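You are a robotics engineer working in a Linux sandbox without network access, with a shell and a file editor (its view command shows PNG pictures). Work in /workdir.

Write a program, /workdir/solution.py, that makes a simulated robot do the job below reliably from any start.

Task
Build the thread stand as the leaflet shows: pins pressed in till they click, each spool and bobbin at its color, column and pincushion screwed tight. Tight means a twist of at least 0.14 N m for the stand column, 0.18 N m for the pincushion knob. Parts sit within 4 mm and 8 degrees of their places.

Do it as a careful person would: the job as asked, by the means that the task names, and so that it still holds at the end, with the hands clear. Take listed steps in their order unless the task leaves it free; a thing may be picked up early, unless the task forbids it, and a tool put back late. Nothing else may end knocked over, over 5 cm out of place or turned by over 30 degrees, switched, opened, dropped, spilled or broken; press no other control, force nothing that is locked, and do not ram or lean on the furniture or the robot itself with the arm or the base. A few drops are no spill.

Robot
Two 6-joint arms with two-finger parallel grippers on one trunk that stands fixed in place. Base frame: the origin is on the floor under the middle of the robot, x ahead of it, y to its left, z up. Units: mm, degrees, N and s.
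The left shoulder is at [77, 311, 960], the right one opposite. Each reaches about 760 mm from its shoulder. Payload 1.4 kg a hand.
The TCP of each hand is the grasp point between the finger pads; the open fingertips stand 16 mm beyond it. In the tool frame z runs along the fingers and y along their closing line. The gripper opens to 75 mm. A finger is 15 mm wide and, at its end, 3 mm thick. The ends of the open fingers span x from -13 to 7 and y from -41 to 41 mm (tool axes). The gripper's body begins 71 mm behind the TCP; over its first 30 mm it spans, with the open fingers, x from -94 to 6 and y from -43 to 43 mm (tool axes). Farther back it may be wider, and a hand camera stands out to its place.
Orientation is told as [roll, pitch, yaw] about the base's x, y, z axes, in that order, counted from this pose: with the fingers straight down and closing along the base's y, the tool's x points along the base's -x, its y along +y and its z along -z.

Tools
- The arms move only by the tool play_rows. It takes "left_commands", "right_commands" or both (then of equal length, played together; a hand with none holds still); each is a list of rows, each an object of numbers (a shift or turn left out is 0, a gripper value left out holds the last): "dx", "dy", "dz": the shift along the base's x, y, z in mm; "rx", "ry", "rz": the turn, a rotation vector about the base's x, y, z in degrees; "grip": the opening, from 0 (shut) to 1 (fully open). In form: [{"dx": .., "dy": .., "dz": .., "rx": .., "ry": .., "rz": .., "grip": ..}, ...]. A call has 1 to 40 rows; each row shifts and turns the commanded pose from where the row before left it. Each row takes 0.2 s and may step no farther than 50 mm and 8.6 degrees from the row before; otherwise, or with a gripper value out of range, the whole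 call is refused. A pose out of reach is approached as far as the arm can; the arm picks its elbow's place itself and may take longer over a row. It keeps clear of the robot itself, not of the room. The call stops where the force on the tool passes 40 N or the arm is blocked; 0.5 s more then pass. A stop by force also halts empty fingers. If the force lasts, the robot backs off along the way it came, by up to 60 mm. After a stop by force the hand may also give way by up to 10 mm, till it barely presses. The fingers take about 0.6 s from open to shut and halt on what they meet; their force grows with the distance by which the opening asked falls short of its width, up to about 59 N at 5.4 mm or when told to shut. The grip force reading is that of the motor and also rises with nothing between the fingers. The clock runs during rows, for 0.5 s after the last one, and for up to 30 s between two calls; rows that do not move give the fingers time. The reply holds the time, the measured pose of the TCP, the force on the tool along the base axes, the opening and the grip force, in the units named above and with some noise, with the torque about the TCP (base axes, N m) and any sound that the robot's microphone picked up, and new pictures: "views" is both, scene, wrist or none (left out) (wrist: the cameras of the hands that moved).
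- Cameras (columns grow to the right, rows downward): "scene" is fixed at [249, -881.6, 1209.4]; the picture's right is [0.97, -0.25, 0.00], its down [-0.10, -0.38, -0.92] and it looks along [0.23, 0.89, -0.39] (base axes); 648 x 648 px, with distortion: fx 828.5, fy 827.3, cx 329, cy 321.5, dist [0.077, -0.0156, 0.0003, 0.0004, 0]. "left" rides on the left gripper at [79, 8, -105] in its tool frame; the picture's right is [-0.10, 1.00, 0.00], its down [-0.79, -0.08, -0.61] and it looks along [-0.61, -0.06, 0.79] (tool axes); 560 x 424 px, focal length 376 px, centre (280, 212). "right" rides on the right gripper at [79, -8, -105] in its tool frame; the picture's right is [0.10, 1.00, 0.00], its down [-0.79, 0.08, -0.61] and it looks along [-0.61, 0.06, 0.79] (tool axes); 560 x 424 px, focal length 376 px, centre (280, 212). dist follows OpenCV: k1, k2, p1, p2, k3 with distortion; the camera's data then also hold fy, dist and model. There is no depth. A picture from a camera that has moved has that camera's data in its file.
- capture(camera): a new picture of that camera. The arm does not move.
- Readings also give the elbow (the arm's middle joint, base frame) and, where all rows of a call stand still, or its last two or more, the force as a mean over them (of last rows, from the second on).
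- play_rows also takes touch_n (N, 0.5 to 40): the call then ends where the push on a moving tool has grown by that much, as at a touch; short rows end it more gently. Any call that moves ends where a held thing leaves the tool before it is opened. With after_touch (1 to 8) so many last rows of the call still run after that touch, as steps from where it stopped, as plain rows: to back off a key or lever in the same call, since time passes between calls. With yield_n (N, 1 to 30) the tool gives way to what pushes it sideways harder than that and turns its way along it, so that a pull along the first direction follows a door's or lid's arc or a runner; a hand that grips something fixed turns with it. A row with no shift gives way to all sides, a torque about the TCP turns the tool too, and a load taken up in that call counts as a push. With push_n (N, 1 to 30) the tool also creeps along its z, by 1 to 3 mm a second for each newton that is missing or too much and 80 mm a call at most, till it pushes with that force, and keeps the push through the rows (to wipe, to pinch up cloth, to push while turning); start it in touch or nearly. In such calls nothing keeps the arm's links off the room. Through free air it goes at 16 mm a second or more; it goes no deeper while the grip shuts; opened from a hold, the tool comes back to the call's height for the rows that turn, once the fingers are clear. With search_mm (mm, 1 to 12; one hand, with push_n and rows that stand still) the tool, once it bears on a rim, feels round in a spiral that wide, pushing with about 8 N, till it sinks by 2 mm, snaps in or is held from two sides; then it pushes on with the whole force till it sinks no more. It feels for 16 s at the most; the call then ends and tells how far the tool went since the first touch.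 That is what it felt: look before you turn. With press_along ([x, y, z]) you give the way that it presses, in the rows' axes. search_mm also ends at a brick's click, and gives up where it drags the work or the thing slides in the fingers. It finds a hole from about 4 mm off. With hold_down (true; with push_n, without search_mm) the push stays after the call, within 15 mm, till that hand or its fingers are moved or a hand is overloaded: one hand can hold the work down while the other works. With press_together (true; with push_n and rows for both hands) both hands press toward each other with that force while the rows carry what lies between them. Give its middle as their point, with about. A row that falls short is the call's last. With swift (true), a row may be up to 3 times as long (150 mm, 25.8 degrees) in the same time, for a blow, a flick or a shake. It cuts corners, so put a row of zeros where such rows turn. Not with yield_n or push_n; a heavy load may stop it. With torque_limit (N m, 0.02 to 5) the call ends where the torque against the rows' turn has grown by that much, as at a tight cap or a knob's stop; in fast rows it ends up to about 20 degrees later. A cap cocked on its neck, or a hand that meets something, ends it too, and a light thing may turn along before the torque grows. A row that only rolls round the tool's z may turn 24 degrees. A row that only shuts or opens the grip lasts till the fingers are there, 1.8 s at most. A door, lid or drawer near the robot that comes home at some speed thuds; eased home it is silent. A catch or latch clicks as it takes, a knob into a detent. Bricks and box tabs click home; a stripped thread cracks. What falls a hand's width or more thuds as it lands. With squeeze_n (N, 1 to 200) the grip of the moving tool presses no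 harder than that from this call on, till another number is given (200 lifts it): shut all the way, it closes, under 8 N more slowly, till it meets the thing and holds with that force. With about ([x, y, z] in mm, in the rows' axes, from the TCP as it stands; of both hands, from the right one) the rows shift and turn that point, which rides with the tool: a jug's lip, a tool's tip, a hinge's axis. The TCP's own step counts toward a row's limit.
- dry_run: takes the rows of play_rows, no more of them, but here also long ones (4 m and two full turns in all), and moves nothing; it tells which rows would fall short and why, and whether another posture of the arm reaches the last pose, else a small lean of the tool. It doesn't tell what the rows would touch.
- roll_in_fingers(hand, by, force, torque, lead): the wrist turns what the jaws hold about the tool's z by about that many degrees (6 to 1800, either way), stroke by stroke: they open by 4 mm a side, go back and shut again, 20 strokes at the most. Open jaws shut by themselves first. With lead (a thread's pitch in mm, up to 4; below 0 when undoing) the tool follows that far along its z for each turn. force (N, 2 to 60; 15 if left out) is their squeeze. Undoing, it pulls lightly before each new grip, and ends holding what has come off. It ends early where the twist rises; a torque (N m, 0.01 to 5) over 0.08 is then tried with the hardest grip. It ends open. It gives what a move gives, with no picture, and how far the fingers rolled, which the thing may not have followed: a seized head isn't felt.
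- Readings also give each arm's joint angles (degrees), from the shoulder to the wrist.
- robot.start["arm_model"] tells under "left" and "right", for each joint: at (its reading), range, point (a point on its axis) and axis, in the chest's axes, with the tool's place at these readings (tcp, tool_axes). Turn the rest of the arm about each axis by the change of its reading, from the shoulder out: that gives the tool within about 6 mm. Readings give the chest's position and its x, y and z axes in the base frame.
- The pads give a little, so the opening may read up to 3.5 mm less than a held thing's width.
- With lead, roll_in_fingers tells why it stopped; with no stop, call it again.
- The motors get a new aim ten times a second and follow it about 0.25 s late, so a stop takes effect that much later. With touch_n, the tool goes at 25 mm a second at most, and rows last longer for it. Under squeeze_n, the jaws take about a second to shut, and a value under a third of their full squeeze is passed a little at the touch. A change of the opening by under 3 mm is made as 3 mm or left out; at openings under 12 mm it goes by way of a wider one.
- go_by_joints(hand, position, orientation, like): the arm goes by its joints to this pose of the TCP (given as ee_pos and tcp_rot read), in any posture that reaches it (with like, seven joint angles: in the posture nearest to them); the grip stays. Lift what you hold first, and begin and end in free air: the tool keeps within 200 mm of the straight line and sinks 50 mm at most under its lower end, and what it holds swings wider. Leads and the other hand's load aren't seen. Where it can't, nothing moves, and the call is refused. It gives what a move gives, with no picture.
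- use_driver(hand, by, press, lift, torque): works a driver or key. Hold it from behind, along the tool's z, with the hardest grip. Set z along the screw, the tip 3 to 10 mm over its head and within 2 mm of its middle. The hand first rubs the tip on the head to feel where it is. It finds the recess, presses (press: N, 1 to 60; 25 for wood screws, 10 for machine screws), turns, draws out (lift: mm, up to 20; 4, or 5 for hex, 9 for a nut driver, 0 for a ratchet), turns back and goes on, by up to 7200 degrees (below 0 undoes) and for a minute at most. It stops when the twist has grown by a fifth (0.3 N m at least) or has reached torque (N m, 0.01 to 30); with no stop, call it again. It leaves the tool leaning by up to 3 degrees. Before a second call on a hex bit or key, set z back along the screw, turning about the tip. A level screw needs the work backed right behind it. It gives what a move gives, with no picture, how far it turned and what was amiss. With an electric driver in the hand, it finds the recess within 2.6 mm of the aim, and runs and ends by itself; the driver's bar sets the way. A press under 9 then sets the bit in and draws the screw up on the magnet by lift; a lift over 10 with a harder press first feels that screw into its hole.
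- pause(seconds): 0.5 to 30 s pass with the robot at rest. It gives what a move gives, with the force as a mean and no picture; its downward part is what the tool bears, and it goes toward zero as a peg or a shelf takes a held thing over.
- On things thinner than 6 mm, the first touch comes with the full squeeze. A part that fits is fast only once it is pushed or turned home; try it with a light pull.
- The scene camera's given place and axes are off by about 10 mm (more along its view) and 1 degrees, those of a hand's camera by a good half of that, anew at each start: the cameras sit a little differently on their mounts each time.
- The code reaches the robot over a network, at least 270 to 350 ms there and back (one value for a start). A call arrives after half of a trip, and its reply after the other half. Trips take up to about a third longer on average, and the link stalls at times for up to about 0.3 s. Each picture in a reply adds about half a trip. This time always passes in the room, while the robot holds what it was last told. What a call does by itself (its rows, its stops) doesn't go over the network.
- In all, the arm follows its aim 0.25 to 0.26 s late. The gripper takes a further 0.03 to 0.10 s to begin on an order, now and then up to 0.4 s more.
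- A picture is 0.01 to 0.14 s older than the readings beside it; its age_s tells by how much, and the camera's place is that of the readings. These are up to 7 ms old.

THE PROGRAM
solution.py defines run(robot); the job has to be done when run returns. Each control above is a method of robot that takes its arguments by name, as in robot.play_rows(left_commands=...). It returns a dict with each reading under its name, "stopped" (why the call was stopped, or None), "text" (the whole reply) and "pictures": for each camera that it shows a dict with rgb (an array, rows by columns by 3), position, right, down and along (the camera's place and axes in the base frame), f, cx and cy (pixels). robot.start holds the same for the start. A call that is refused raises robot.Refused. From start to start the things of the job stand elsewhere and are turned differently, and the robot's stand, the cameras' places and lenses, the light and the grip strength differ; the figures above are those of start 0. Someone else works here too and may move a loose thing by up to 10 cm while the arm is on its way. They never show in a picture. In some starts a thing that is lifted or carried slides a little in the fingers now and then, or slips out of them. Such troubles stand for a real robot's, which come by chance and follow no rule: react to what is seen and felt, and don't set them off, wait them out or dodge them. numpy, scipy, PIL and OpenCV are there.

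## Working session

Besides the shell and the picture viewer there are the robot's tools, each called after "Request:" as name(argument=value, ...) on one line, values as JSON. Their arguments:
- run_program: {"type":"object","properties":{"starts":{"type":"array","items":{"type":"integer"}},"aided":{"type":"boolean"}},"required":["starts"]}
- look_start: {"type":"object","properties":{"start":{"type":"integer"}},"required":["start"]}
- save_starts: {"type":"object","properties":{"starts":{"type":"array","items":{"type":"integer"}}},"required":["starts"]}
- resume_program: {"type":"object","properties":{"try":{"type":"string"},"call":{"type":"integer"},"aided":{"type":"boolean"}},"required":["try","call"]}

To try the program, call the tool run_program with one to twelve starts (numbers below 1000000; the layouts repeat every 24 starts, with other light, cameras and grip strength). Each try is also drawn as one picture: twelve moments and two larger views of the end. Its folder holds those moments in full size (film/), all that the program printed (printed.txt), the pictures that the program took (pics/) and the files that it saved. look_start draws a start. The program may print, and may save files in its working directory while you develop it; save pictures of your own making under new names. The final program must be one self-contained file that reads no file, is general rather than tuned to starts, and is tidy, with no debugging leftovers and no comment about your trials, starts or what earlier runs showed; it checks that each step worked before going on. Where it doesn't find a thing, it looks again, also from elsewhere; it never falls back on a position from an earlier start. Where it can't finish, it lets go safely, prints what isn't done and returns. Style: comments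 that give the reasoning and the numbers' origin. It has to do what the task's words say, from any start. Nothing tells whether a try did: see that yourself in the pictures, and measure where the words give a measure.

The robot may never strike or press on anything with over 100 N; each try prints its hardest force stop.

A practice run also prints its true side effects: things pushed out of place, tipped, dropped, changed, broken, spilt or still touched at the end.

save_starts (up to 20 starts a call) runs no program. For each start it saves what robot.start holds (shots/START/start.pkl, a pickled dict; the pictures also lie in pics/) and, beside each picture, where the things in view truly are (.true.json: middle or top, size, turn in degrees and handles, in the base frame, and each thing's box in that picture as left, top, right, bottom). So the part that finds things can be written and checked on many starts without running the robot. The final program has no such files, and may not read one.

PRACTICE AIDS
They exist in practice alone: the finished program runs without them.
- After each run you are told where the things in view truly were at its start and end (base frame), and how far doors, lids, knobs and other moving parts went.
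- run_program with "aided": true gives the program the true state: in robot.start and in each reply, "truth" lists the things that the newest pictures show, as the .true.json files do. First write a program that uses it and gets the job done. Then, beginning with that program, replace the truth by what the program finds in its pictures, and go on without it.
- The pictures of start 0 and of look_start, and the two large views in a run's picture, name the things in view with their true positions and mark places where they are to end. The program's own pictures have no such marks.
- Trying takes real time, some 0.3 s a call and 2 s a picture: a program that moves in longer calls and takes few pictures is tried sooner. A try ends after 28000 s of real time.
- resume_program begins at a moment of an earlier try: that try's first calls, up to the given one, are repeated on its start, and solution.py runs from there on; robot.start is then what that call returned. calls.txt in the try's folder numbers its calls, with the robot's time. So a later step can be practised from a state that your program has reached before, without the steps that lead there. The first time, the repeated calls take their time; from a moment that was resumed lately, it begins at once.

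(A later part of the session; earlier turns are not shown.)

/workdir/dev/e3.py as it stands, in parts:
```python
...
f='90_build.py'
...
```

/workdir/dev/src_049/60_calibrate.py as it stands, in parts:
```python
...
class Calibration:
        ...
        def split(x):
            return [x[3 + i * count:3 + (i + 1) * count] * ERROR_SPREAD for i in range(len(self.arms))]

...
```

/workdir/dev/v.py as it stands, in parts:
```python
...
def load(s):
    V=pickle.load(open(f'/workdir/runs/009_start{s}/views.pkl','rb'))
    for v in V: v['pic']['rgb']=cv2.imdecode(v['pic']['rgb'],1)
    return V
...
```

Request:
run_program(starts=[200,201,202,203,204,205,206,207,208,209,210,211])

```text
start 200: the program ran to its end; ended at 2388 s after 1049 calls; force stops 0; side effects: none; picture: runs/049_start200/film.png
truly, at the start (base frame, mm): thread stand base middle [525.0, -6.0, 767.0], turned -164.0 degrees; embroidery spool middle [500.0, 300.0, 780.0], turned 90.0 degrees; bobbin middle [381.0, 219.0, 764.0], turned -18.0 degrees; embroidery spool middle [440.0, 180.0, 780.0], turned 90.0 degrees; bobbin middle [421.0, 274.0, 764.0], turned 163.0 degrees; embroidery spool middle [500.0, 180.0, 780.0], turned 90.0 degrees; bobbin middle [381.0, 419.0, 756.0], turned -42.0 degrees; embroidery spool middle [547.0, 399.0, 772.0], turned -112.0 degrees; bobbin middle [354.0, 301.0, 764.0], turned 60.0 degrees; embroidery spool middle [556.0, 240.0, 763.0], turned 91.0 degrees; bobbin middle [368.0, 142.0, 760.0], turned -37.0 degrees; notions dish middle [348.0, -143.0, 765.0], turned 53.0 degrees; thimble middle [452.0, -187.0, 769.0], turned 16.0 degrees; spool pin middle [480.0, -187.0, 799.0], turned 84.0 degrees; spool pin middle [476.0, -224.0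, 799.0], turned 84.0 degrees; spool pin middle [472.0, -261.0, 799.0], turned 84.0 degrees
truly, at the end (base frame, mm): thread stand base middle [367.0, 14.0, 767.0], turned -159.0 degrees; embroidery spool middle [402.0, 59.0, 794.0], turned -26.0 degrees; bobbin middle [402.0, 59.0, 823.0], turned -48.0 degrees; embroidery spool middle [423.0, 6.0, 794.0], turned 87.0 degrees; bobbin middle [423.0, 6.0, 823.0], turned 122.0 degrees; embroidery spool middle [387.0, -38.0, 794.0], turned 17.0 degrees; bobbin middle [388.0, -38.0, 823.0], turned -128.0 degrees; embroidery spool middle [331.0, -30.0, 794.0], turned 94.0 degrees; bobbin middle [332.0, -30.0, 823.0], turned 2.0 degrees; embroidery spool middle [311.0, 23.0, 794.0], turned -18.0 degrees; bobbin middle [311.0, 23.0, 823.0], turned -47.0 degrees; notions dish middle [367.0, 15.0, 875.0], turned 96.0 degrees; thimble middle [346.0, 67.0, 783.0], turned -36.0 degrees; spool pin middle [403.0, 59.0, 798.0], turned 110.0 degrees; spool pin middle [311.0, 22.0, 798.0], turned 139.0 degrees; spool pin middle [424.0, 5.0, 797.0], turned 99.0 degrees
The thread stand is built.

start 201: the program ran to its end; ended at 2470 s after 1068 calls; force stops 0; side effects: none; picture: runs/049_start201/film.png
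truly, at the start (base frame, mm): thread stand base middle [588.0, -52.0, 767.0], turned -93.0 degrees; embroidery spool middle [588.0, 256.0, 780.0], turned -79.0 degrees; bobbin middle [395.0, 226.0, 760.0], turned -92.0 degrees; embroidery spool middle [452.0, 164.0, 780.0], turned -106.0 degrees; bobbin middle [482.0, 274.0, 764.0], turned 31.0 degrees; embroidery spool middle [525.0, 147.0, 780.0], turned -172.0 degrees; bobbin middle [406.0, 332.0, 760.0], turned 78.0 degrees; embroidery spool middle [573.0, 370.0, 772.0], turned -142.0 degrees; bobbin middle [417.0, 267.0, 764.0], turned -67.0 degrees; embroidery spool middle [548.0, 188.0, 780.0], turned 79.0 degrees; bobbin middle [445.0, 94.0, 756.0], turned -93.0 degrees; notions dish middle [365.0, -427.0, 764.0], turned -97.0 degrees; thimble middle [347.0, -191.0, 758.0], turned 86.0 degrees; spool pin middle [533.0, -232.0, 799.0], turned 90.0 degrees; spool pin middle [533.0, -269.0, 799.0], turned 90.0 degrees; spool pin middle [533.0, -306.0, 799.0], turned 90.0 degrees
truly, at the end (base frame, mm): thread stand base middle [385.0, -26.0, 767.0], turned -156.0 degrees; embroidery spool middle [417.0, 19.0, 794.0], turned 170.0 degrees; bobbin middle [418.0, 19.0, 823.0], turned -147.0 degrees; embroidery spool middle [440.0, -33.0, 794.0], turned -106.0 degrees; bobbin middle [441.0, -33.0, 823.0], turned -22.0 degrees; embroidery spool middle [407.0, -80.0, 794.0], turned 78.0 degrees; bobbin middle [407.0, -79.0, 823.0], turned 9.0 degrees; embroidery spool middle [350.0, -72.0, 794.0], turned -145.0 degrees; bobbin middle [350.0, -72.0, 823.0], turned -117.0 degrees; embroidery spool middle [327.0, -20.0, 794.0], turned 107.0 degrees; bobbin middle [327.0, -20.0, 823.0], turned 157.0 degrees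; notions dish middle [384.0, -27.0, 875.0], turned -74.0 degrees; thimble middle [361.0, 25.0, 783.0], turned -55.0 degrees; spool pin middle [328.0, -20.0, 798.0], turned 105.0 degrees; spool pin middle [351.0, -72.0, 797.0], turned 122.0 degrees; spool pin middle [407.0, -79.0, 797.0], turned 126.0 degrees
The thread stand is built.

start 202: the program ran to its end; ended at 2432 s after 1051 calls; force stops 0; side effects: none; picture: runs/049_start202/film.png
truly, at the start (base frame, mm): thread stand base middle [510.0, 95.0, 767.0], turned -74.0 degrees; embroidery spool middle [480.0, 394.0, 780.0], turned 85.0 degrees; bobbin middle [355.0, 346.0, 764.0], turned 85.0 degrees; embroidery spool middle [409.0, 280.0, 780.0], turned 85.0 degrees; bobbin middle [420.0, 400.0, 764.0], turned 85.0 degrees; embroidery spool middle [536.0, 276.0, 764.0], turned -99.0 degrees; bobbin middle [361.0, 438.0, 764.0], turned 135.0 degrees; embroidery spool middle [544.0, 500.0, 772.0], turned -145.0 degrees; bobbin middle [352.0, 394.0, 764.0], turned -144.0 degrees; embroidery spool middle [496.0, 343.0, 780.0], turned 20.0 degrees; bobbin middle [342.0, 312.0, 764.0], turned -175.0 degrees; notions dish middle [383.0, -100.0, 765.0], turned -174.0 degrees; thimble middle [508.0, -288.0, 758.0], turned 17.0 degrees; spool pin middle [472.0, -85.0, 799.0], turned 98.0 degrees; spool pin middle [476.0, -121.0, 799.0], turned 98.0 degrees; spool pin middle [481.0, -158.0, 799.0], turned 98.0 degrees
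truly, at the end (base frame, mm): thread stand base middle [372.0, 85.0, 767.0], turned -111.0 degrees; embroidery spool middle [363.0, 141.0, 794.0], turned 7.0 degrees; bobbin middle [363.0, 141.0, 823.0], turned 35.0 degrees; embroidery spool middle [416.0, 121.0, 794.0], turned 96.0 degrees; bobbin middle [416.0, 121.0, 823.0], turned 28.0 degrees; embroidery spool middle [424.0, 65.0, 794.0], turned -7.0 degrees; bobbin middle [425.0, 65.0, 823.0], turned 73.0 degrees; embroidery spool middle [379.0, 29.0, 794.0], turned 103.0 degrees; bobbin middle [380.0, 29.0, 823.0], turned 140.0 degrees; embroidery spool middle [326.0, 50.0, 794.0], turned -103.0 degrees; bobbin middle [327.0, 50.0, 823.0], turned 136.0 degrees; notions dish middle [371.0, 85.0, 875.0], turned 128.0 degrees; thimble middle [318.0, 105.0, 783.0], turned -134.0 degrees; spool pin middle [416.0, 120.0, 798.0], turned 98.0 degrees; spool pin middle [327.0, 49.0, 798.0], turned 40.0 degrees; spool pin middle [363.0, 141.0, 798.0], turned 77.0 degrees
The thread stand is built.

start 203: the program ran to its end; ended at 2846 s after 1335 calls; force stops 0; side effects: none; picture: runs/049_start203/film.png
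truly, at the start (base frame, mm): thread stand base middle [490.0, 59.0, 767.0], turned 95.0 degrees; embroidery spool middle [512.0, 350.0, 780.0], turned 167.0 degrees; bobbin middle [382.0, 284.0, 764.0], turned 85.0 degrees; embroidery spool middle [423.0, 258.0, 780.0], turned -74.0 degrees; bobbin middle [454.0, 371.0, 764.0], turned 136.0 degrees; embroidery spool middle [476.0, 240.0, 780.0], turned 61.0 degrees; bobbin middle [390.0, 472.0, 756.0], turned 7.0 degrees; embroidery spool middle [573.0, 416.0, 763.0], turned -94.0 degrees; bobbin middle [388.0, 320.0, 764.0], turned 65.0 degrees; embroidery spool middle [502.0, 288.0, 780.0], turned 170.0 degrees; bobbin middle [351.0, 236.0, 764.0], turned 58.0 degrees; notions dish middle [322.0, -110.0, 765.0], turned -162.0 degrees; thimble middle [435.0, -311.0, 769.0], turned -113.0 degrees; spool pin middle [477.0, -134.0, 799.0], turned 88.0 degrees; spool pin middle [475.0, -171.0, 799.0], turned 88.0 degrees; spool pin middle [474.0, -208.0, 799.0], turned 88.0 degrees
truly, at the end (base frame, mm): thread stand base middle [383.0, 45.0, 767.0], turned 36.0 degrees; embroidery spool middle [359.0, -6.0, 794.0], turned 69.0 degrees; bobbin middle [359.0, -6.0, 823.0], turned -59.0 degrees; embroidery spool middle [325.0, 39.0, 794.0], turned 149.0 degrees; bobbin middle [326.0, 39.0, 823.0], turned 19.0 degrees; embroidery spool middle [349.0, 91.0, 794.0], turned -122.0 degrees; bobbin middle [349.0, 91.0, 823.0], turned -108.0 degrees; embroidery spool middle [405.0, 98.0, 794.0], turned -14.0 degrees; bobbin middle [406.0, 97.0, 823.0], turned -40.0 degrees; embroidery spool middle [439.0, 52.0, 794.0], turned 17.0 degrees; bobbin middle [439.0, 51.0, 823.0], turned -26.0 degrees; notions dish middle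 [382.0, 45.0, 875.0], turned -174.0 degrees; thimble middle [415.0, -1.0, 783.0], turned -4.0 degrees; spool pin middle [439.0, 51.0, 798.0], turned 101.0 degrees; spool pin middle [349.0, 91.0, 798.0], turned 101.0 degrees; spool pin middle [406.0, 97.0, 798.0], turned 42.0 degrees
Trouble: the green bobbin has tipped in the fingers
Trouble: the thimble does not come down where it should
The thread stand is built.

start 204: the program ran to its end; ended at 2331 s after 964 calls; force stops 0; side effects: none; picture: runs/049_start204/film.png
truly, at the start (base frame, mm): thread stand base middle [587.0, 143.0, 767.0], turned -94.0 degrees; embroidery spool middle [550.0, 400.0, 780.0], turned 90.0 degrees; bobbin middle [452.0, 320.0, 764.0], turned -95.0 degrees; embroidery spool middle [497.0, 299.0, 780.0], turned 119.0 degrees; bobbin middle [490.0, 400.0, 764.0], turned 90.0 degrees; embroidery spool middle [618.0, 262.0, 764.0], turned -91.0 degrees; bobbin middle [406.0, 446.0, 764.0], turned -43.0 degrees; embroidery spool middle [576.0, 475.0, 780.0], turned 1.0 degrees; bobbin middle [430.0, 400.0, 764.0], turned 90.0 degrees; embroidery spool middle [521.0, 354.0, 780.0], turned -76.0 degrees; bobbin middle [460.0, 243.0, 760.0], turned 128.0 degrees; notions dish middle [382.0, -43.0, 765.0], turned 150.0 degrees; thimble middle [487.0, -174.0, 769.0], turned -78.0 degrees; spool pin middle [527.0, -85.0, 799.0], turned 81.0 degrees; spool pin middle [522.0, -122.0, 799.0], turned 81.0 degrees; spool pin middle [516.0, -158.0, 799.0], turned 81.0 degrees
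truly, at the end (base frame, mm): thread stand base middle [423.0, 111.0, 767.0], turned 25.0 degrees; embroidery spool middle [392.0, 63.0, 794.0], turned -61.0 degrees; bobbin middle [391.0, 63.0, 823.0], turned 171.0 degrees; embroidery spool middle [367.0, 114.0, 794.0], turned 97.0 degrees; bobbin middle [367.0, 115.0, 823.0], turned -4.0 degrees; embroidery spool middle [399.0, 161.0, 794.0], turned -22.0 degrees; bobbin middle [399.0, 162.0, 823.0], turned -157.0 degrees; embroidery spool middle [456.0, 157.0, 794.0], turned -112.0 degrees; bobbin middle [456.0, 157.0, 823.0], turned 6.0 degrees; embroidery spool middle [480.0, 106.0, 794.0], turned -101.0 degrees; bobbin middle [480.0, 105.0, 823.0], turned 132.0 degrees; notions dish middle [423.0, 110.0, 875.0], turned -167.0 degrees; thimble middle [447.0, 58.0, 783.0], turned -6.0 degrees; spool pin middle [456.0, 157.0, 798.0], turned -149.0 degrees; spool pin middle [480.0, 106.0, 798.0], turned -148.0 degrees; spool pin middle [399.0, 162.0, 798.0], turned -61.0 degrees
Trouble: the base is not where it was
The thread stand is built.

start 205: the program ran to its end; ended at 2352 s after 1081 calls; force stops 0; side effects: none; picture: runs/049_start205/film.png
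truly, at the start (base frame, mm): thread stand base middle [439.0, 111.0, 767.0], turned -105.0 degrees; embroidery spool middle [546.0, 390.0, 780.0], turned 64.0 degrees; bobbin middle [425.0, 345.0, 764.0], turned 82.0 degrees; embroidery spool middle [440.0, 293.0, 780.0], turned -155.0 degrees; bobbin middle [492.0, 386.0, 764.0], turned 85.0 degrees; embroidery spool middle [535.0, 269.0, 780.0], turned 82.0 degrees; bobbin middle [424.0, 476.0, 764.0], turned -53.0 degrees; embroidery spool middle [516.0, 438.0, 780.0], turned 147.0 degrees; bobbin middle [414.0, 421.0, 764.0], turned 57.0 degrees; embroidery spool middle [519.0, 339.0, 780.0], turned -11.0 degrees; bobbin middle [350.0, 287.0, 756.0], turned -170.0 degrees; notions dish middle [368.0, -122.0, 765.0], turned 25.0 degrees; thimble middle [445.0, -231.0, 769.0], turned 169.0 degrees; spool pin middle [482.0, -98.0, 799.0], turned 93.0 degrees; spool pin middle [483.0, -135.0, 799.0], turned 93.0 degrees; spool pin middle [485.0, -172.0, 799.0], turned 93.0 degrees
truly, at the end (base frame, mm): thread stand base middle [376.0, 79.0, 767.0], turned -123.0 degrees; embroidery spool middle [378.0, 137.0, 794.0], turned -30.0 degrees; bobbin middle [378.0, 136.0, 823.0], turned 38.0 degrees; embroidery spool middle [426.0, 106.0, 794.0], turned -93.0 degrees; bobbin middle [426.0, 106.0, 823.0], turned 38.0 degrees; embroidery spool middle [423.0, 49.0, 794.0], turned 33.0 degrees; bobbin middle [423.0, 49.0, 823.0], turned -133.0 degrees; embroidery spool middle [372.0, 23.0, 794.0], turned 57.0 degrees; bobbin middle [373.0, 23.0, 823.0], turned -10.0 degrees; embroidery spool middle [326.0, 54.0, 794.0], turned 20.0 degrees; bobbin middle [325.0, 54.0, 823.0], turned 140.0 degrees; notions dish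 middle [376.0, 79.0, 875.0], turned -46.0 degrees; thimble middle [328.0, 110.0, 783.0], turned -76.0 degrees; spool pin middle [426.0, 105.0, 798.0], turned 133.0 degrees; spool pin middle [378.0, 136.0, 798.0], turned 142.0 degrees; spool pin middle [424.0, 48.0, 798.0], turned 138.0 degrees
The thread stand is built.

start 206: the program ran to its end; ended at 2276 s after 958 calls; force stops 0; side effects: none; picture: runs/049_start206/film.png
truly, at the start (base frame, mm): thread stand base middle [528.0, 148.0, 767.0], turned 173.0 degrees; embroidery spool middle [562.0, 450.0, 780.0], turned 91.0 degrees; bobbin middle [408.0, 368.0, 761.0], turned 15.0 degrees; embroidery spool middle [465.0, 321.0, 780.0], turned -45.0 degrees; bobbin middle [481.0, 461.0, 764.0], turned -26.0 degrees; embroidery spool middle [565.0, 330.0, 780.0], turned 91.0 degrees; bobbin middle [421.0, 534.0, 764.0], turned -74.0 degrees; embroidery spool middle [566.0, 538.0, 780.0], turned 45.0 degrees; bobbin middle [425.0, 467.0, 764.0], turned -160.0 degrees; embroidery spool middle [502.0, 383.0, 780.0], turned 3.0 degrees; bobbin middle [410.0, 298.0, 761.0], turned 1.0 degrees; notions dish middle [410.0, -51.0, 765.0], turned 92.0 degrees; thimble middle [557.0, -186.0, 761.0], turned 83.0 degrees; spool pin middle [512.0, -46.0, 799.0], turned 92.0 degrees; spool pin middle [513.0, -83.0, 799.0], turned 92.0 degrees; spool pin middle [515.0, -120.0, 799.0], turned 92.0 degrees
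truly, at the end (base frame, mm): thread stand base middle [417.0, 120.0, 767.0], turned 30.0 degrees; embroidery spool middle [389.0, 71.0, 794.0], turned -64.0 degrees; bobbin middle [389.0, 71.0, 823.0], turned -91.0 degrees; embroidery spool middle [361.0, 120.0, 794.0], turned -74.0 degrees; bobbin middle [360.0, 120.0, 823.0], turned -141.0 degrees; embroidery spool middle [389.0, 170.0, 794.0], turned 8.0 degrees; bobbin middle [389.0, 169.0, 823.0], turned 162.0 degrees; embroidery spool middle [446.0, 170.0, 794.0], turned -64.0 degrees; bobbin middle [446.0, 169.0, 823.0], turned 92.0 degrees; embroidery spool middle [474.0, 121.0, 794.0], turned -39.0 degrees; bobbin middle [474.0, 121.0, 823.0], turned -78.0 degrees; notions dish middle [417.0, 120.0, 875.0], turned 34.0 degrees; thimble middle [445.0, 70.0, 783.0], turned 149.0 degrees; spool pin middle [360.0, 120.0, 798.0], turned -54.0 degrees; spool pin middle [474.0, 120.0, 798.0], turned -16.0 degrees; spool pin middle [389.0, 169.0, 798.0], turned -1.0 degrees
The thread stand is built.

start 207: the program ran to its end; ended at 2364 s after 1024 calls; force stops 0; side effects: none; picture: runs/049_start207/film.png
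truly, at the start (base frame, mm): thread stand base middle [617.0, -32.0, 767.0], turned -100.0 degrees; embroidery spool middle [606.0, 236.0, 780.0], turned 90.0 degrees; bobbin middle [487.0, 175.0, 764.0], turned 90.0 degrees; embroidery spool middle [528.0, 140.0, 780.0], turned -106.0 degrees; bobbin middle [546.0, 236.0, 764.0], turned 90.0 degrees; embroidery spool middle [626.0, 139.0, 780.0], turned -59.0 degrees; bobbin middle [473.0, 269.0, 764.0], turned 99.0 degrees; embroidery spool middle [592.0, 282.0, 780.0], turned 78.0 degrees; bobbin middle [486.0, 235.0, 764.0], turned 90.0 degrees; embroidery spool middle [598.0, 187.0, 780.0], turned 77.0 degrees; bobbin middle [470.0, 91.0, 764.0], turned -151.0 degrees; notions dish middle [438.0, -184.0, 765.0], turned -141.0 degrees; thimble middle [549.0, -411.0, 769.0], turned -19.0 degrees; spool pin middle [570.0, -223.0, 799.0], turned 91.0 degrees; spool pin middle [570.0, -260.0, 799.0], turned 91.0 degrees; spool pin middle [571.0, -297.0, 799.0], turned 91.0 degrees
truly, at the end (base frame, mm): thread stand base middle [462.0, -30.0, 767.0], turned 47.0 degrees; embroidery spool middle [449.0, -86.0, 794.0], turned -94.0 degrees; bobbin middle [449.0, -86.0, 823.0], turned 29.0 degrees; embroidery spool middle [408.0, -46.0, 794.0], turned -107.0 degrees; bobbin middle [408.0, -46.0, 823.0], turned 32.0 degrees; embroidery spool middle [420.0, 10.0, 794.0], turned -97.0 degrees; bobbin middle [421.0, 9.0, 823.0], turned 76.0 degrees; embroidery spool middle [475.0, 26.0, 794.0], turned 9.0 degrees; bobbin middle [475.0, 26.0, 823.0], turned 43.0 degrees; embroidery spool middle [516.0, -13.0, 794.0], turned -23.0 degrees; bobbin middle [516.0, -13.0, 823.0], turned 168.0 degrees; notions dish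 middle [462.0, -31.0, 875.0], turned -79.0 degrees; thimble middle [503.0, -69.0, 783.0], turned 38.0 degrees; spool pin middle [449.0, -85.0, 798.0], turned -41.0 degrees; spool pin middle [408.0, -46.0, 798.0], turned -65.0 degrees; spool pin middle [475.0, 26.0, 798.0], turned -28.0 degrees
The thread stand is built.

start 208: the program ran to its end; ended at 2162 s after 926 calls; force stops 0; side effects: none; picture: runs/049_start208/film.png
truly, at the start (base frame, mm): thread stand base middle [506.0, 51.0, 767.0], turned -81.0 degrees; embroidery spool middle [571.0, 383.0, 763.0], turned 88.0 degrees; bobbin middle [413.0, 299.0, 764.0], turned 42.0 degrees; embroidery spool middle [427.0, 227.0, 780.0], turned 86.0 degrees; bobbin middle [449.0, 374.0, 764.0], turned -148.0 degrees; embroidery spool middle [486.0, 223.0, 780.0], turned 86.0 degrees; bobbin middle [380.0, 470.0, 756.0], turned -75.0 degrees; embroidery spool middle [526.0, 465.0, 763.0], turned -178.0 degrees; bobbin middle [406.0, 349.0, 764.0], turned 77.0 degrees; embroidery spool middle [471.0, 284.0, 780.0], turned 7.0 degrees; bobbin middle [358.0, 265.0, 764.0], turned 45.0 degrees; notions dish middle [316.0, -83.0, 765.0], turned -171.0 degrees; thimble middle [488.0, -304.0, 769.0], turned 75.0 degrees; spool pin middle [482.0, -126.0, 799.0], turned 90.0 degrees; spool pin middle [482.0, -163.0, 799.0], turned 90.0 degrees; spool pin middle [482.0, -200.0, 799.0], turned 90.0 degrees
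truly, at the end (base frame, mm): thread stand base middle [361.0, 66.0, 767.0], turned -87.0 degrees; embroidery spool middle [329.0, 114.0, 794.0], turned -177.0 degrees; bobbin middle [329.0, 114.0, 823.0], turned 6.0 degrees; embroidery spool middle [386.0, 117.0, 794.0], turned -4.0 degrees; bobbin middle [386.0, 117.0, 823.0], turned 159.0 degrees; embroidery spool middle [417.0, 69.0, 794.0], turned 76.0 degrees; bobbin middle [417.0, 69.0, 823.0], turned -160.0 degrees; embroidery spool middle [391.0, 18.0, 794.0], turned 167.0 degrees; bobbin middle [391.0, 18.0, 823.0], turned 41.0 degrees; embroidery spool middle [335.0, 16.0, 794.0], turned -85.0 degrees; bobbin middle [334.0, 15.0, 823.0], turned 5.0 degrees; notions dish middle [360.0, 66.0, 875.0], turned -152.0 degrees; thimble middle [303.0, 62.0, 783.0], turned -65.0 degrees; spool pin middle [386.0, 116.0, 798.0], turned 120.0 degrees; spool pin middle [418.0, 69.0, 798.0], turned 101.0 degrees; spool pin middle [330.0, 113.0, 798.0], turned 113.0 degrees
The thread stand is built.

start 209: the program ran to its end; ended at 2194 s after 908 calls; force stops 0; side effects: none; picture: runs/049_start209/film.png
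truly, at the start (base frame, mm): thread stand base middle [514.0, 9.0, 767.0], turned 90.0 degrees; embroidery spool middle [576.0, 361.0, 763.0], turned -95.0 degrees; bobbin middle [352.0, 254.0, 764.0], turned 86.0 degrees; embroidery spool middle [437.0, 204.0, 780.0], turned 60.0 degrees; bobbin middle [437.0, 336.0, 764.0], turned 121.0 degrees; embroidery spool middle [500.0, 180.0, 780.0], turned 90.0 degrees; bobbin middle [523.0, 422.0, 756.0], turned -81.0 degrees; embroidery spool middle [457.0, 423.0, 772.0], turned 97.0 degrees; bobbin middle [370.0, 320.0, 764.0], turned -30.0 degrees; embroidery spool middle [529.0, 223.0, 780.0], turned -178.0 degrees; bobbin middle [380.0, 180.0, 764.0], turned 90.0 degrees; notions dish middle [344.0, -173.0, 765.0], turned -100.0 degrees; thimble middle [459.0, -287.0, 769.0], turned -1.0 degrees; spool pin middle [503.0, -192.0, 799.0], turned 85.0 degrees; spool pin middle [499.0, -229.0, 799.0], turned 85.0 degrees; spool pin middle [496.0, -266.0, 799.0], turned 85.0 degrees
truly, at the end (base frame, mm): thread stand base middle [381.0, 7.0, 767.0], turned 69.0 degrees; embroidery spool middle [391.0, -48.0, 794.0], turned -78.0 degrees; bobbin middle [391.0, -49.0, 823.0], turned 41.0 degrees; embroidery spool middle [338.0, -29.0, 794.0], turned -44.0 degrees; bobbin middle [338.0, -29.0, 823.0], turned 45.0 degrees; embroidery spool middle [328.0, 27.0, 794.0], turned 1.0 degrees; bobbin middle [328.0, 27.0, 823.0], turned -165.0 degrees; embroidery spool middle [371.0, 63.0, 794.0], turned 7.0 degrees; bobbin middle [371.0, 63.0, 823.0], turned -96.0 degrees; embroidery spool middle [424.0, 43.0, 794.0], turned 70.0 degrees; bobbin middle [425.0, 44.0, 823.0], turned 59.0 degrees; notions dish middle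 [381.0, 7.0, 875.0], turned -133.0 degrees; thimble middle [434.0, -12.0, 783.0], turned 6.0 degrees; spool pin middle [425.0, 43.0, 798.0], turned 142.0 degrees; spool pin middle [328.0, 27.0, 798.0], turned 127.0 degrees; spool pin middle [372.0, 63.0, 798.0], turned 86.0 degrees
The thread stand is built.

start 210: the program ran to its end; ended at 2389 s after 1032 calls; force stops 0; side effects: none; picture: runs/049_start210/film.png
truly, at the start (base frame, mm): thread stand base middle [480.0, 23.0, 767.0], turned 111.0 degrees; embroidery spool middle [500.0, 300.0, 780.0], turned 90.0 degrees; bobbin middle [380.0, 240.0, 764.0], turned 90.0 degrees; embroidery spool middle [440.0, 180.0, 780.0], turned 90.0 degrees; bobbin middle [440.0, 300.0, 764.0], turned 90.0 degrees; embroidery spool middle [568.0, 182.0, 763.0], turned 88.0 degrees; bobbin middle [416.0, 345.0, 764.0], turned -108.0 degrees; embroidery spool middle [476.0, 369.0, 780.0], turned 96.0 degrees; bobbin middle [355.0, 305.0, 764.0], turned 35.0 degrees; embroidery spool middle [459.0, 230.0, 780.0], turned -55.0 degrees; bobbin middle [392.0, 178.0, 764.0], turned -179.0 degrees; notions dish middle [363.0, -157.0, 765.0], turned 168.0 degrees; thimble middle [443.0, -321.0, 769.0], turned -84.0 degrees; spool pin middle [473.0, -171.0, 799.0], turned 90.0 degrees; spool pin middle [473.0, -208.0, 799.0], turned 90.0 degrees; spool pin middle [473.0, -245.0, 799.0], turned 90.0 degrees
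truly, at the end (base frame, mm): thread stand base middle [394.0, 14.0, 767.0], turned 79.0 degrees; embroidery spool middle [413.0, -39.0, 794.0], turned 43.0 degrees; bobbin middle [413.0, -39.0, 823.0], turned 54.0 degrees; embroidery spool middle [356.0, -29.0, 794.0], turned 58.0 degrees; bobbin middle [357.0, -29.0, 823.0], turned 25.0 degrees; embroidery spool middle [338.0, 25.0, 794.0], turned 54.0 degrees; bobbin middle [338.0, 25.0, 823.0], turned -163.0 degrees; embroidery spool middle [375.0, 68.0, 794.0], turned 35.0 degrees; bobbin middle [375.0, 67.0, 823.0], turned -17.0 degrees; embroidery spool middle [431.0, 57.0, 794.0], turned -8.0 degrees; bobbin middle [431.0, 57.0, 823.0], turned 167.0 degrees; notions dish middle [394.0, 14.0, 875.0], turned 139.0 degrees; thimble middle [449.0, 3.0, 783.0], turned -67.0 degrees; spool pin middle [431.0, 57.0, 797.0], turned 147.0 degrees; spool pin middle [375.0, 67.0, 798.0], turned 152.0 degrees; spool pin middle [338.0, 24.0, 798.0], turned 153.0 degrees
Trouble: the pin has tipped in the fingers
The thread stand is built.

start 211: the program ran to its end; ended at 2384 s after 991 calls; force stops 0; side effects: none; picture: runs/049_start211/film.png
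truly, at the start (base frame, mm): thread stand base middle [461.0, 71.0, 767.0], turned -171.0 degrees; embroidery spool middle [575.0, 372.0, 763.0], turned -87.0 degrees; bobbin middle [380.0, 290.0, 764.0], turned 90.0 degrees; embroidery spool middle [460.0, 236.0, 780.0], turned -19.0 degrees; bobbin middle [427.0, 319.0, 764.0], turned 29.0 degrees; embroidery spool middle [514.0, 227.0, 780.0], turned 122.0 degrees; bobbin middle [359.0, 406.0, 764.0], turned -61.0 degrees; embroidery spool middle [504.0, 472.0, 772.0], turned 102.0 degrees; bobbin middle [411.0, 365.0, 764.0], turned -45.0 degrees; embroidery spool middle [500.0, 290.0, 780.0], turned 90.0 degrees; bobbin middle [380.0, 230.0, 764.0], turned 90.0 degrees; notions dish middle [354.0, -116.0, 765.0], turned 17.0 degrees; thimble middle [453.0, -121.0, 769.0], turned 38.0 degrees; spool pin middle [504.0, -141.0, 799.0], turned 77.0 degrees; spool pin middle [496.0, -177.0, 799.0], turned 77.0 degrees; spool pin middle [488.0, -213.0, 799.0], turned 77.0 degrees
truly, at the end (base frame, mm): thread stand base middle [380.0, 63.0, 767.0], turned 167.0 degrees; embroidery spool middle [434.0, 80.0, 794.0], turned 14.0 degrees; bobbin middle [435.0, 80.0, 823.0], turned 58.0 degrees; embroidery spool middle [421.0, 25.0, 794.0], turned 36.0 degrees; bobbin middle [422.0, 25.0, 823.0], turned -26.0 degrees; embroidery spool middle [366.0, 8.0, 794.0], turned 60.0 degrees; bobbin middle [367.0, 8.0, 823.0], turned -140.0 degrees; embroidery spool middle [325.0, 48.0, 794.0], turned 117.0 degrees; bobbin middle [326.0, 47.0, 823.0], turned -115.0 degrees; embroidery spool middle [339.0, 103.0, 794.0], turned 32.0 degrees; bobbin middle [339.0, 103.0, 823.0], turned 63.0 degrees; notions dish middle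 [380.0, 64.0, 875.0], turned -48.0 degrees; thimble middle [393.0, 118.0, 783.0], turned 7.0 degrees; spool pin middle [435.0, 79.0, 798.0], turned 108.0 degrees; spool pin middle [326.0, 47.0, 798.0], turned 123.0 degrees; spool pin middle [367.0, 8.0, 798.0], turned 145.0 degrees
Trouble: the red bobbin is not where it was
The thread stand is built.
```

```bash
cd /workdir; cmp solution.py dev/solution_049.py && echo same; ls runs/049_start200 runs/049_start200/film; ls runs/049_start200/pics | tail -12; cat runs/049_start200/pics/$(ls runs/049_start200/pics | grep json | tail -1) | head -c 900
```

```text
same
runs/049_start200:
calls.txt
film
film.png
pics
printed.txt
solution.py

runs/049_start200/film:
00_0s.png
01_54s.png
02_113s.png
03_250s.png
04_391s.png
05_609s.png
06_838s.png
07_1088s.png
08_1344s.png
09_1660s.png
10_2042s.png
11_2388s.png
967_right.json
967_right.png
974_right.json
974_right.png
977_left.json
977_left.png
983_left.json
983_left.png
992_left.json
992_left.png
997_left.json
997_left.png
{"position": [282.5, -18.8, 1002.5], "right": [-0.3227, 0.9462, -0.0258], "down": [0.6747, 0.2491, 0.6948], "along": [0.6638, 0.2068, -0.7187], "f": 376.1, "cx": 280.0, "cy": 212.0, "age_s": 0.037}
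```

View /workdir/runs/049_start203/film.png

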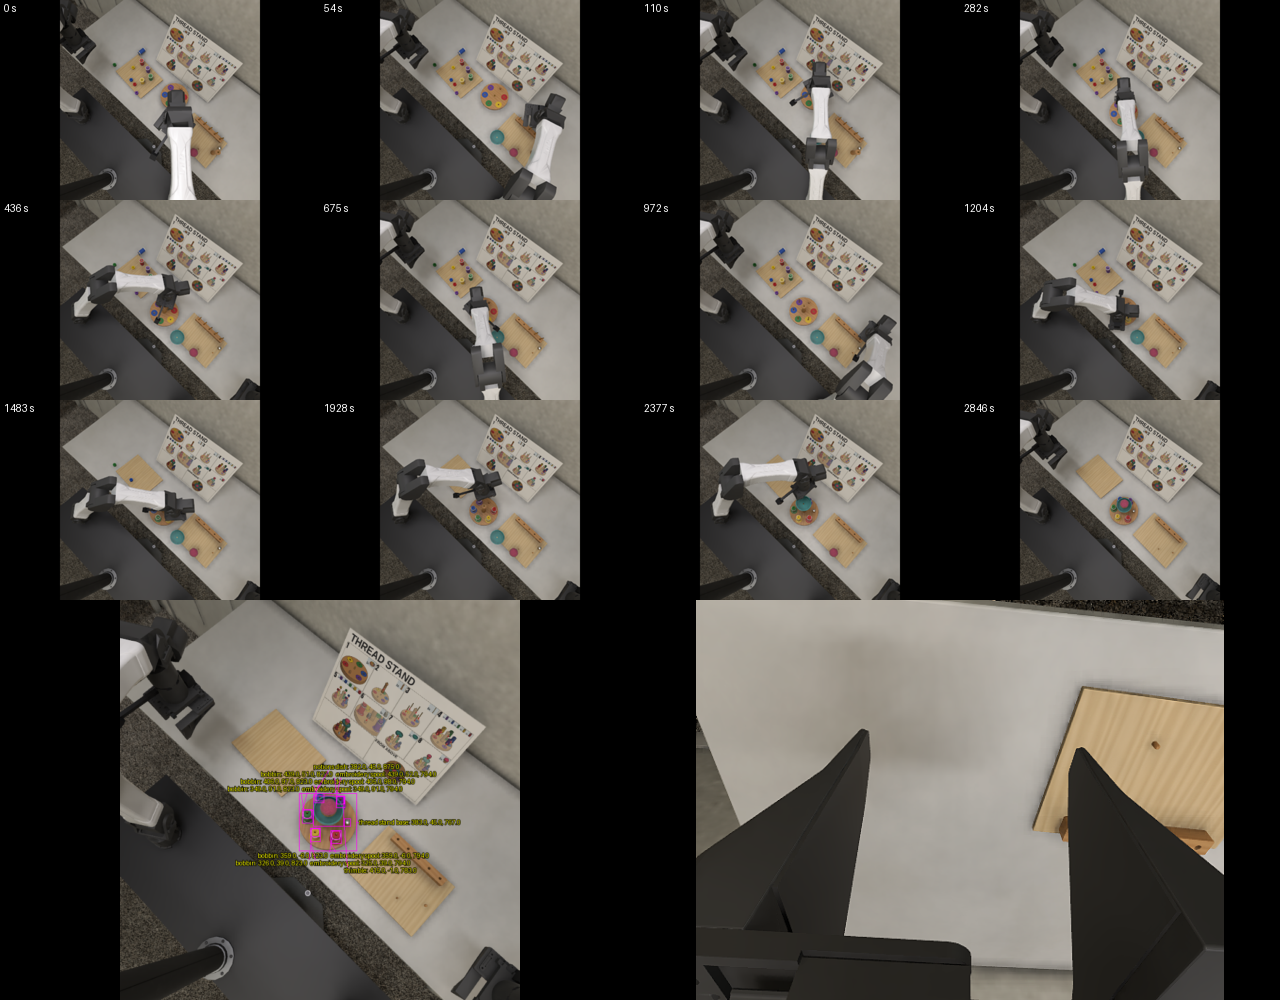

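```bash
cd /workdir/dev; cat > t42.py <<'EOF'
import cv2,glob,json,numpy as np,sys
B={200:(367,14),201:(385,-26),202:(372,85),203:(383,45),204:(423,111),205:(376,79),206:(417,120),207:(462,-30),208:(361,66),209:(381,7),210:(394,14),211:(380,63)}
def crop(f,b,S=390):
    j=json.load(open(f[:-4]+'.json')); im=cv2.imread(f); d=np.array([*b,835])-j['position']; z=d@j['along']
    c=np.array([j['cx']+j['f']*(d@j['right'])/z,j['cy']+j['f']*(d@j['down'])/z]); r=115*j['f']/z; k=2*r/S
    o=cv2.warpAffine(im,np.array([[k,0,c[0]-r],[0,k,c[1]-r]]),(S,S),flags=cv2.INTER_CUBIC|cv2.WARP_INVERSE_MAP)[::-1,::-1].copy(); return o
for name,keys in (('f1',list(B)[:4]),('f2',list(B)[4:8]),('f3',list(B)[8:])):
    rows=[]
    for s in keys:
        F=sorted(glob.glob(f'/workdir/runs/049_start{s}/pics/*.png'),key=lambda f:int(f.split('/')[-1].split('_')[0]))[-4:]
        r=np.hstack([crop(f,B[s]) for f in F]); cv2.putText(r,str(s),(5,22),0,.8,(255,0,255),2); rows.append(r)
    cv2.imwrite(name+'.png',np.vstack(rows))
EOF
python t42.py
```

```text
(no output)
```

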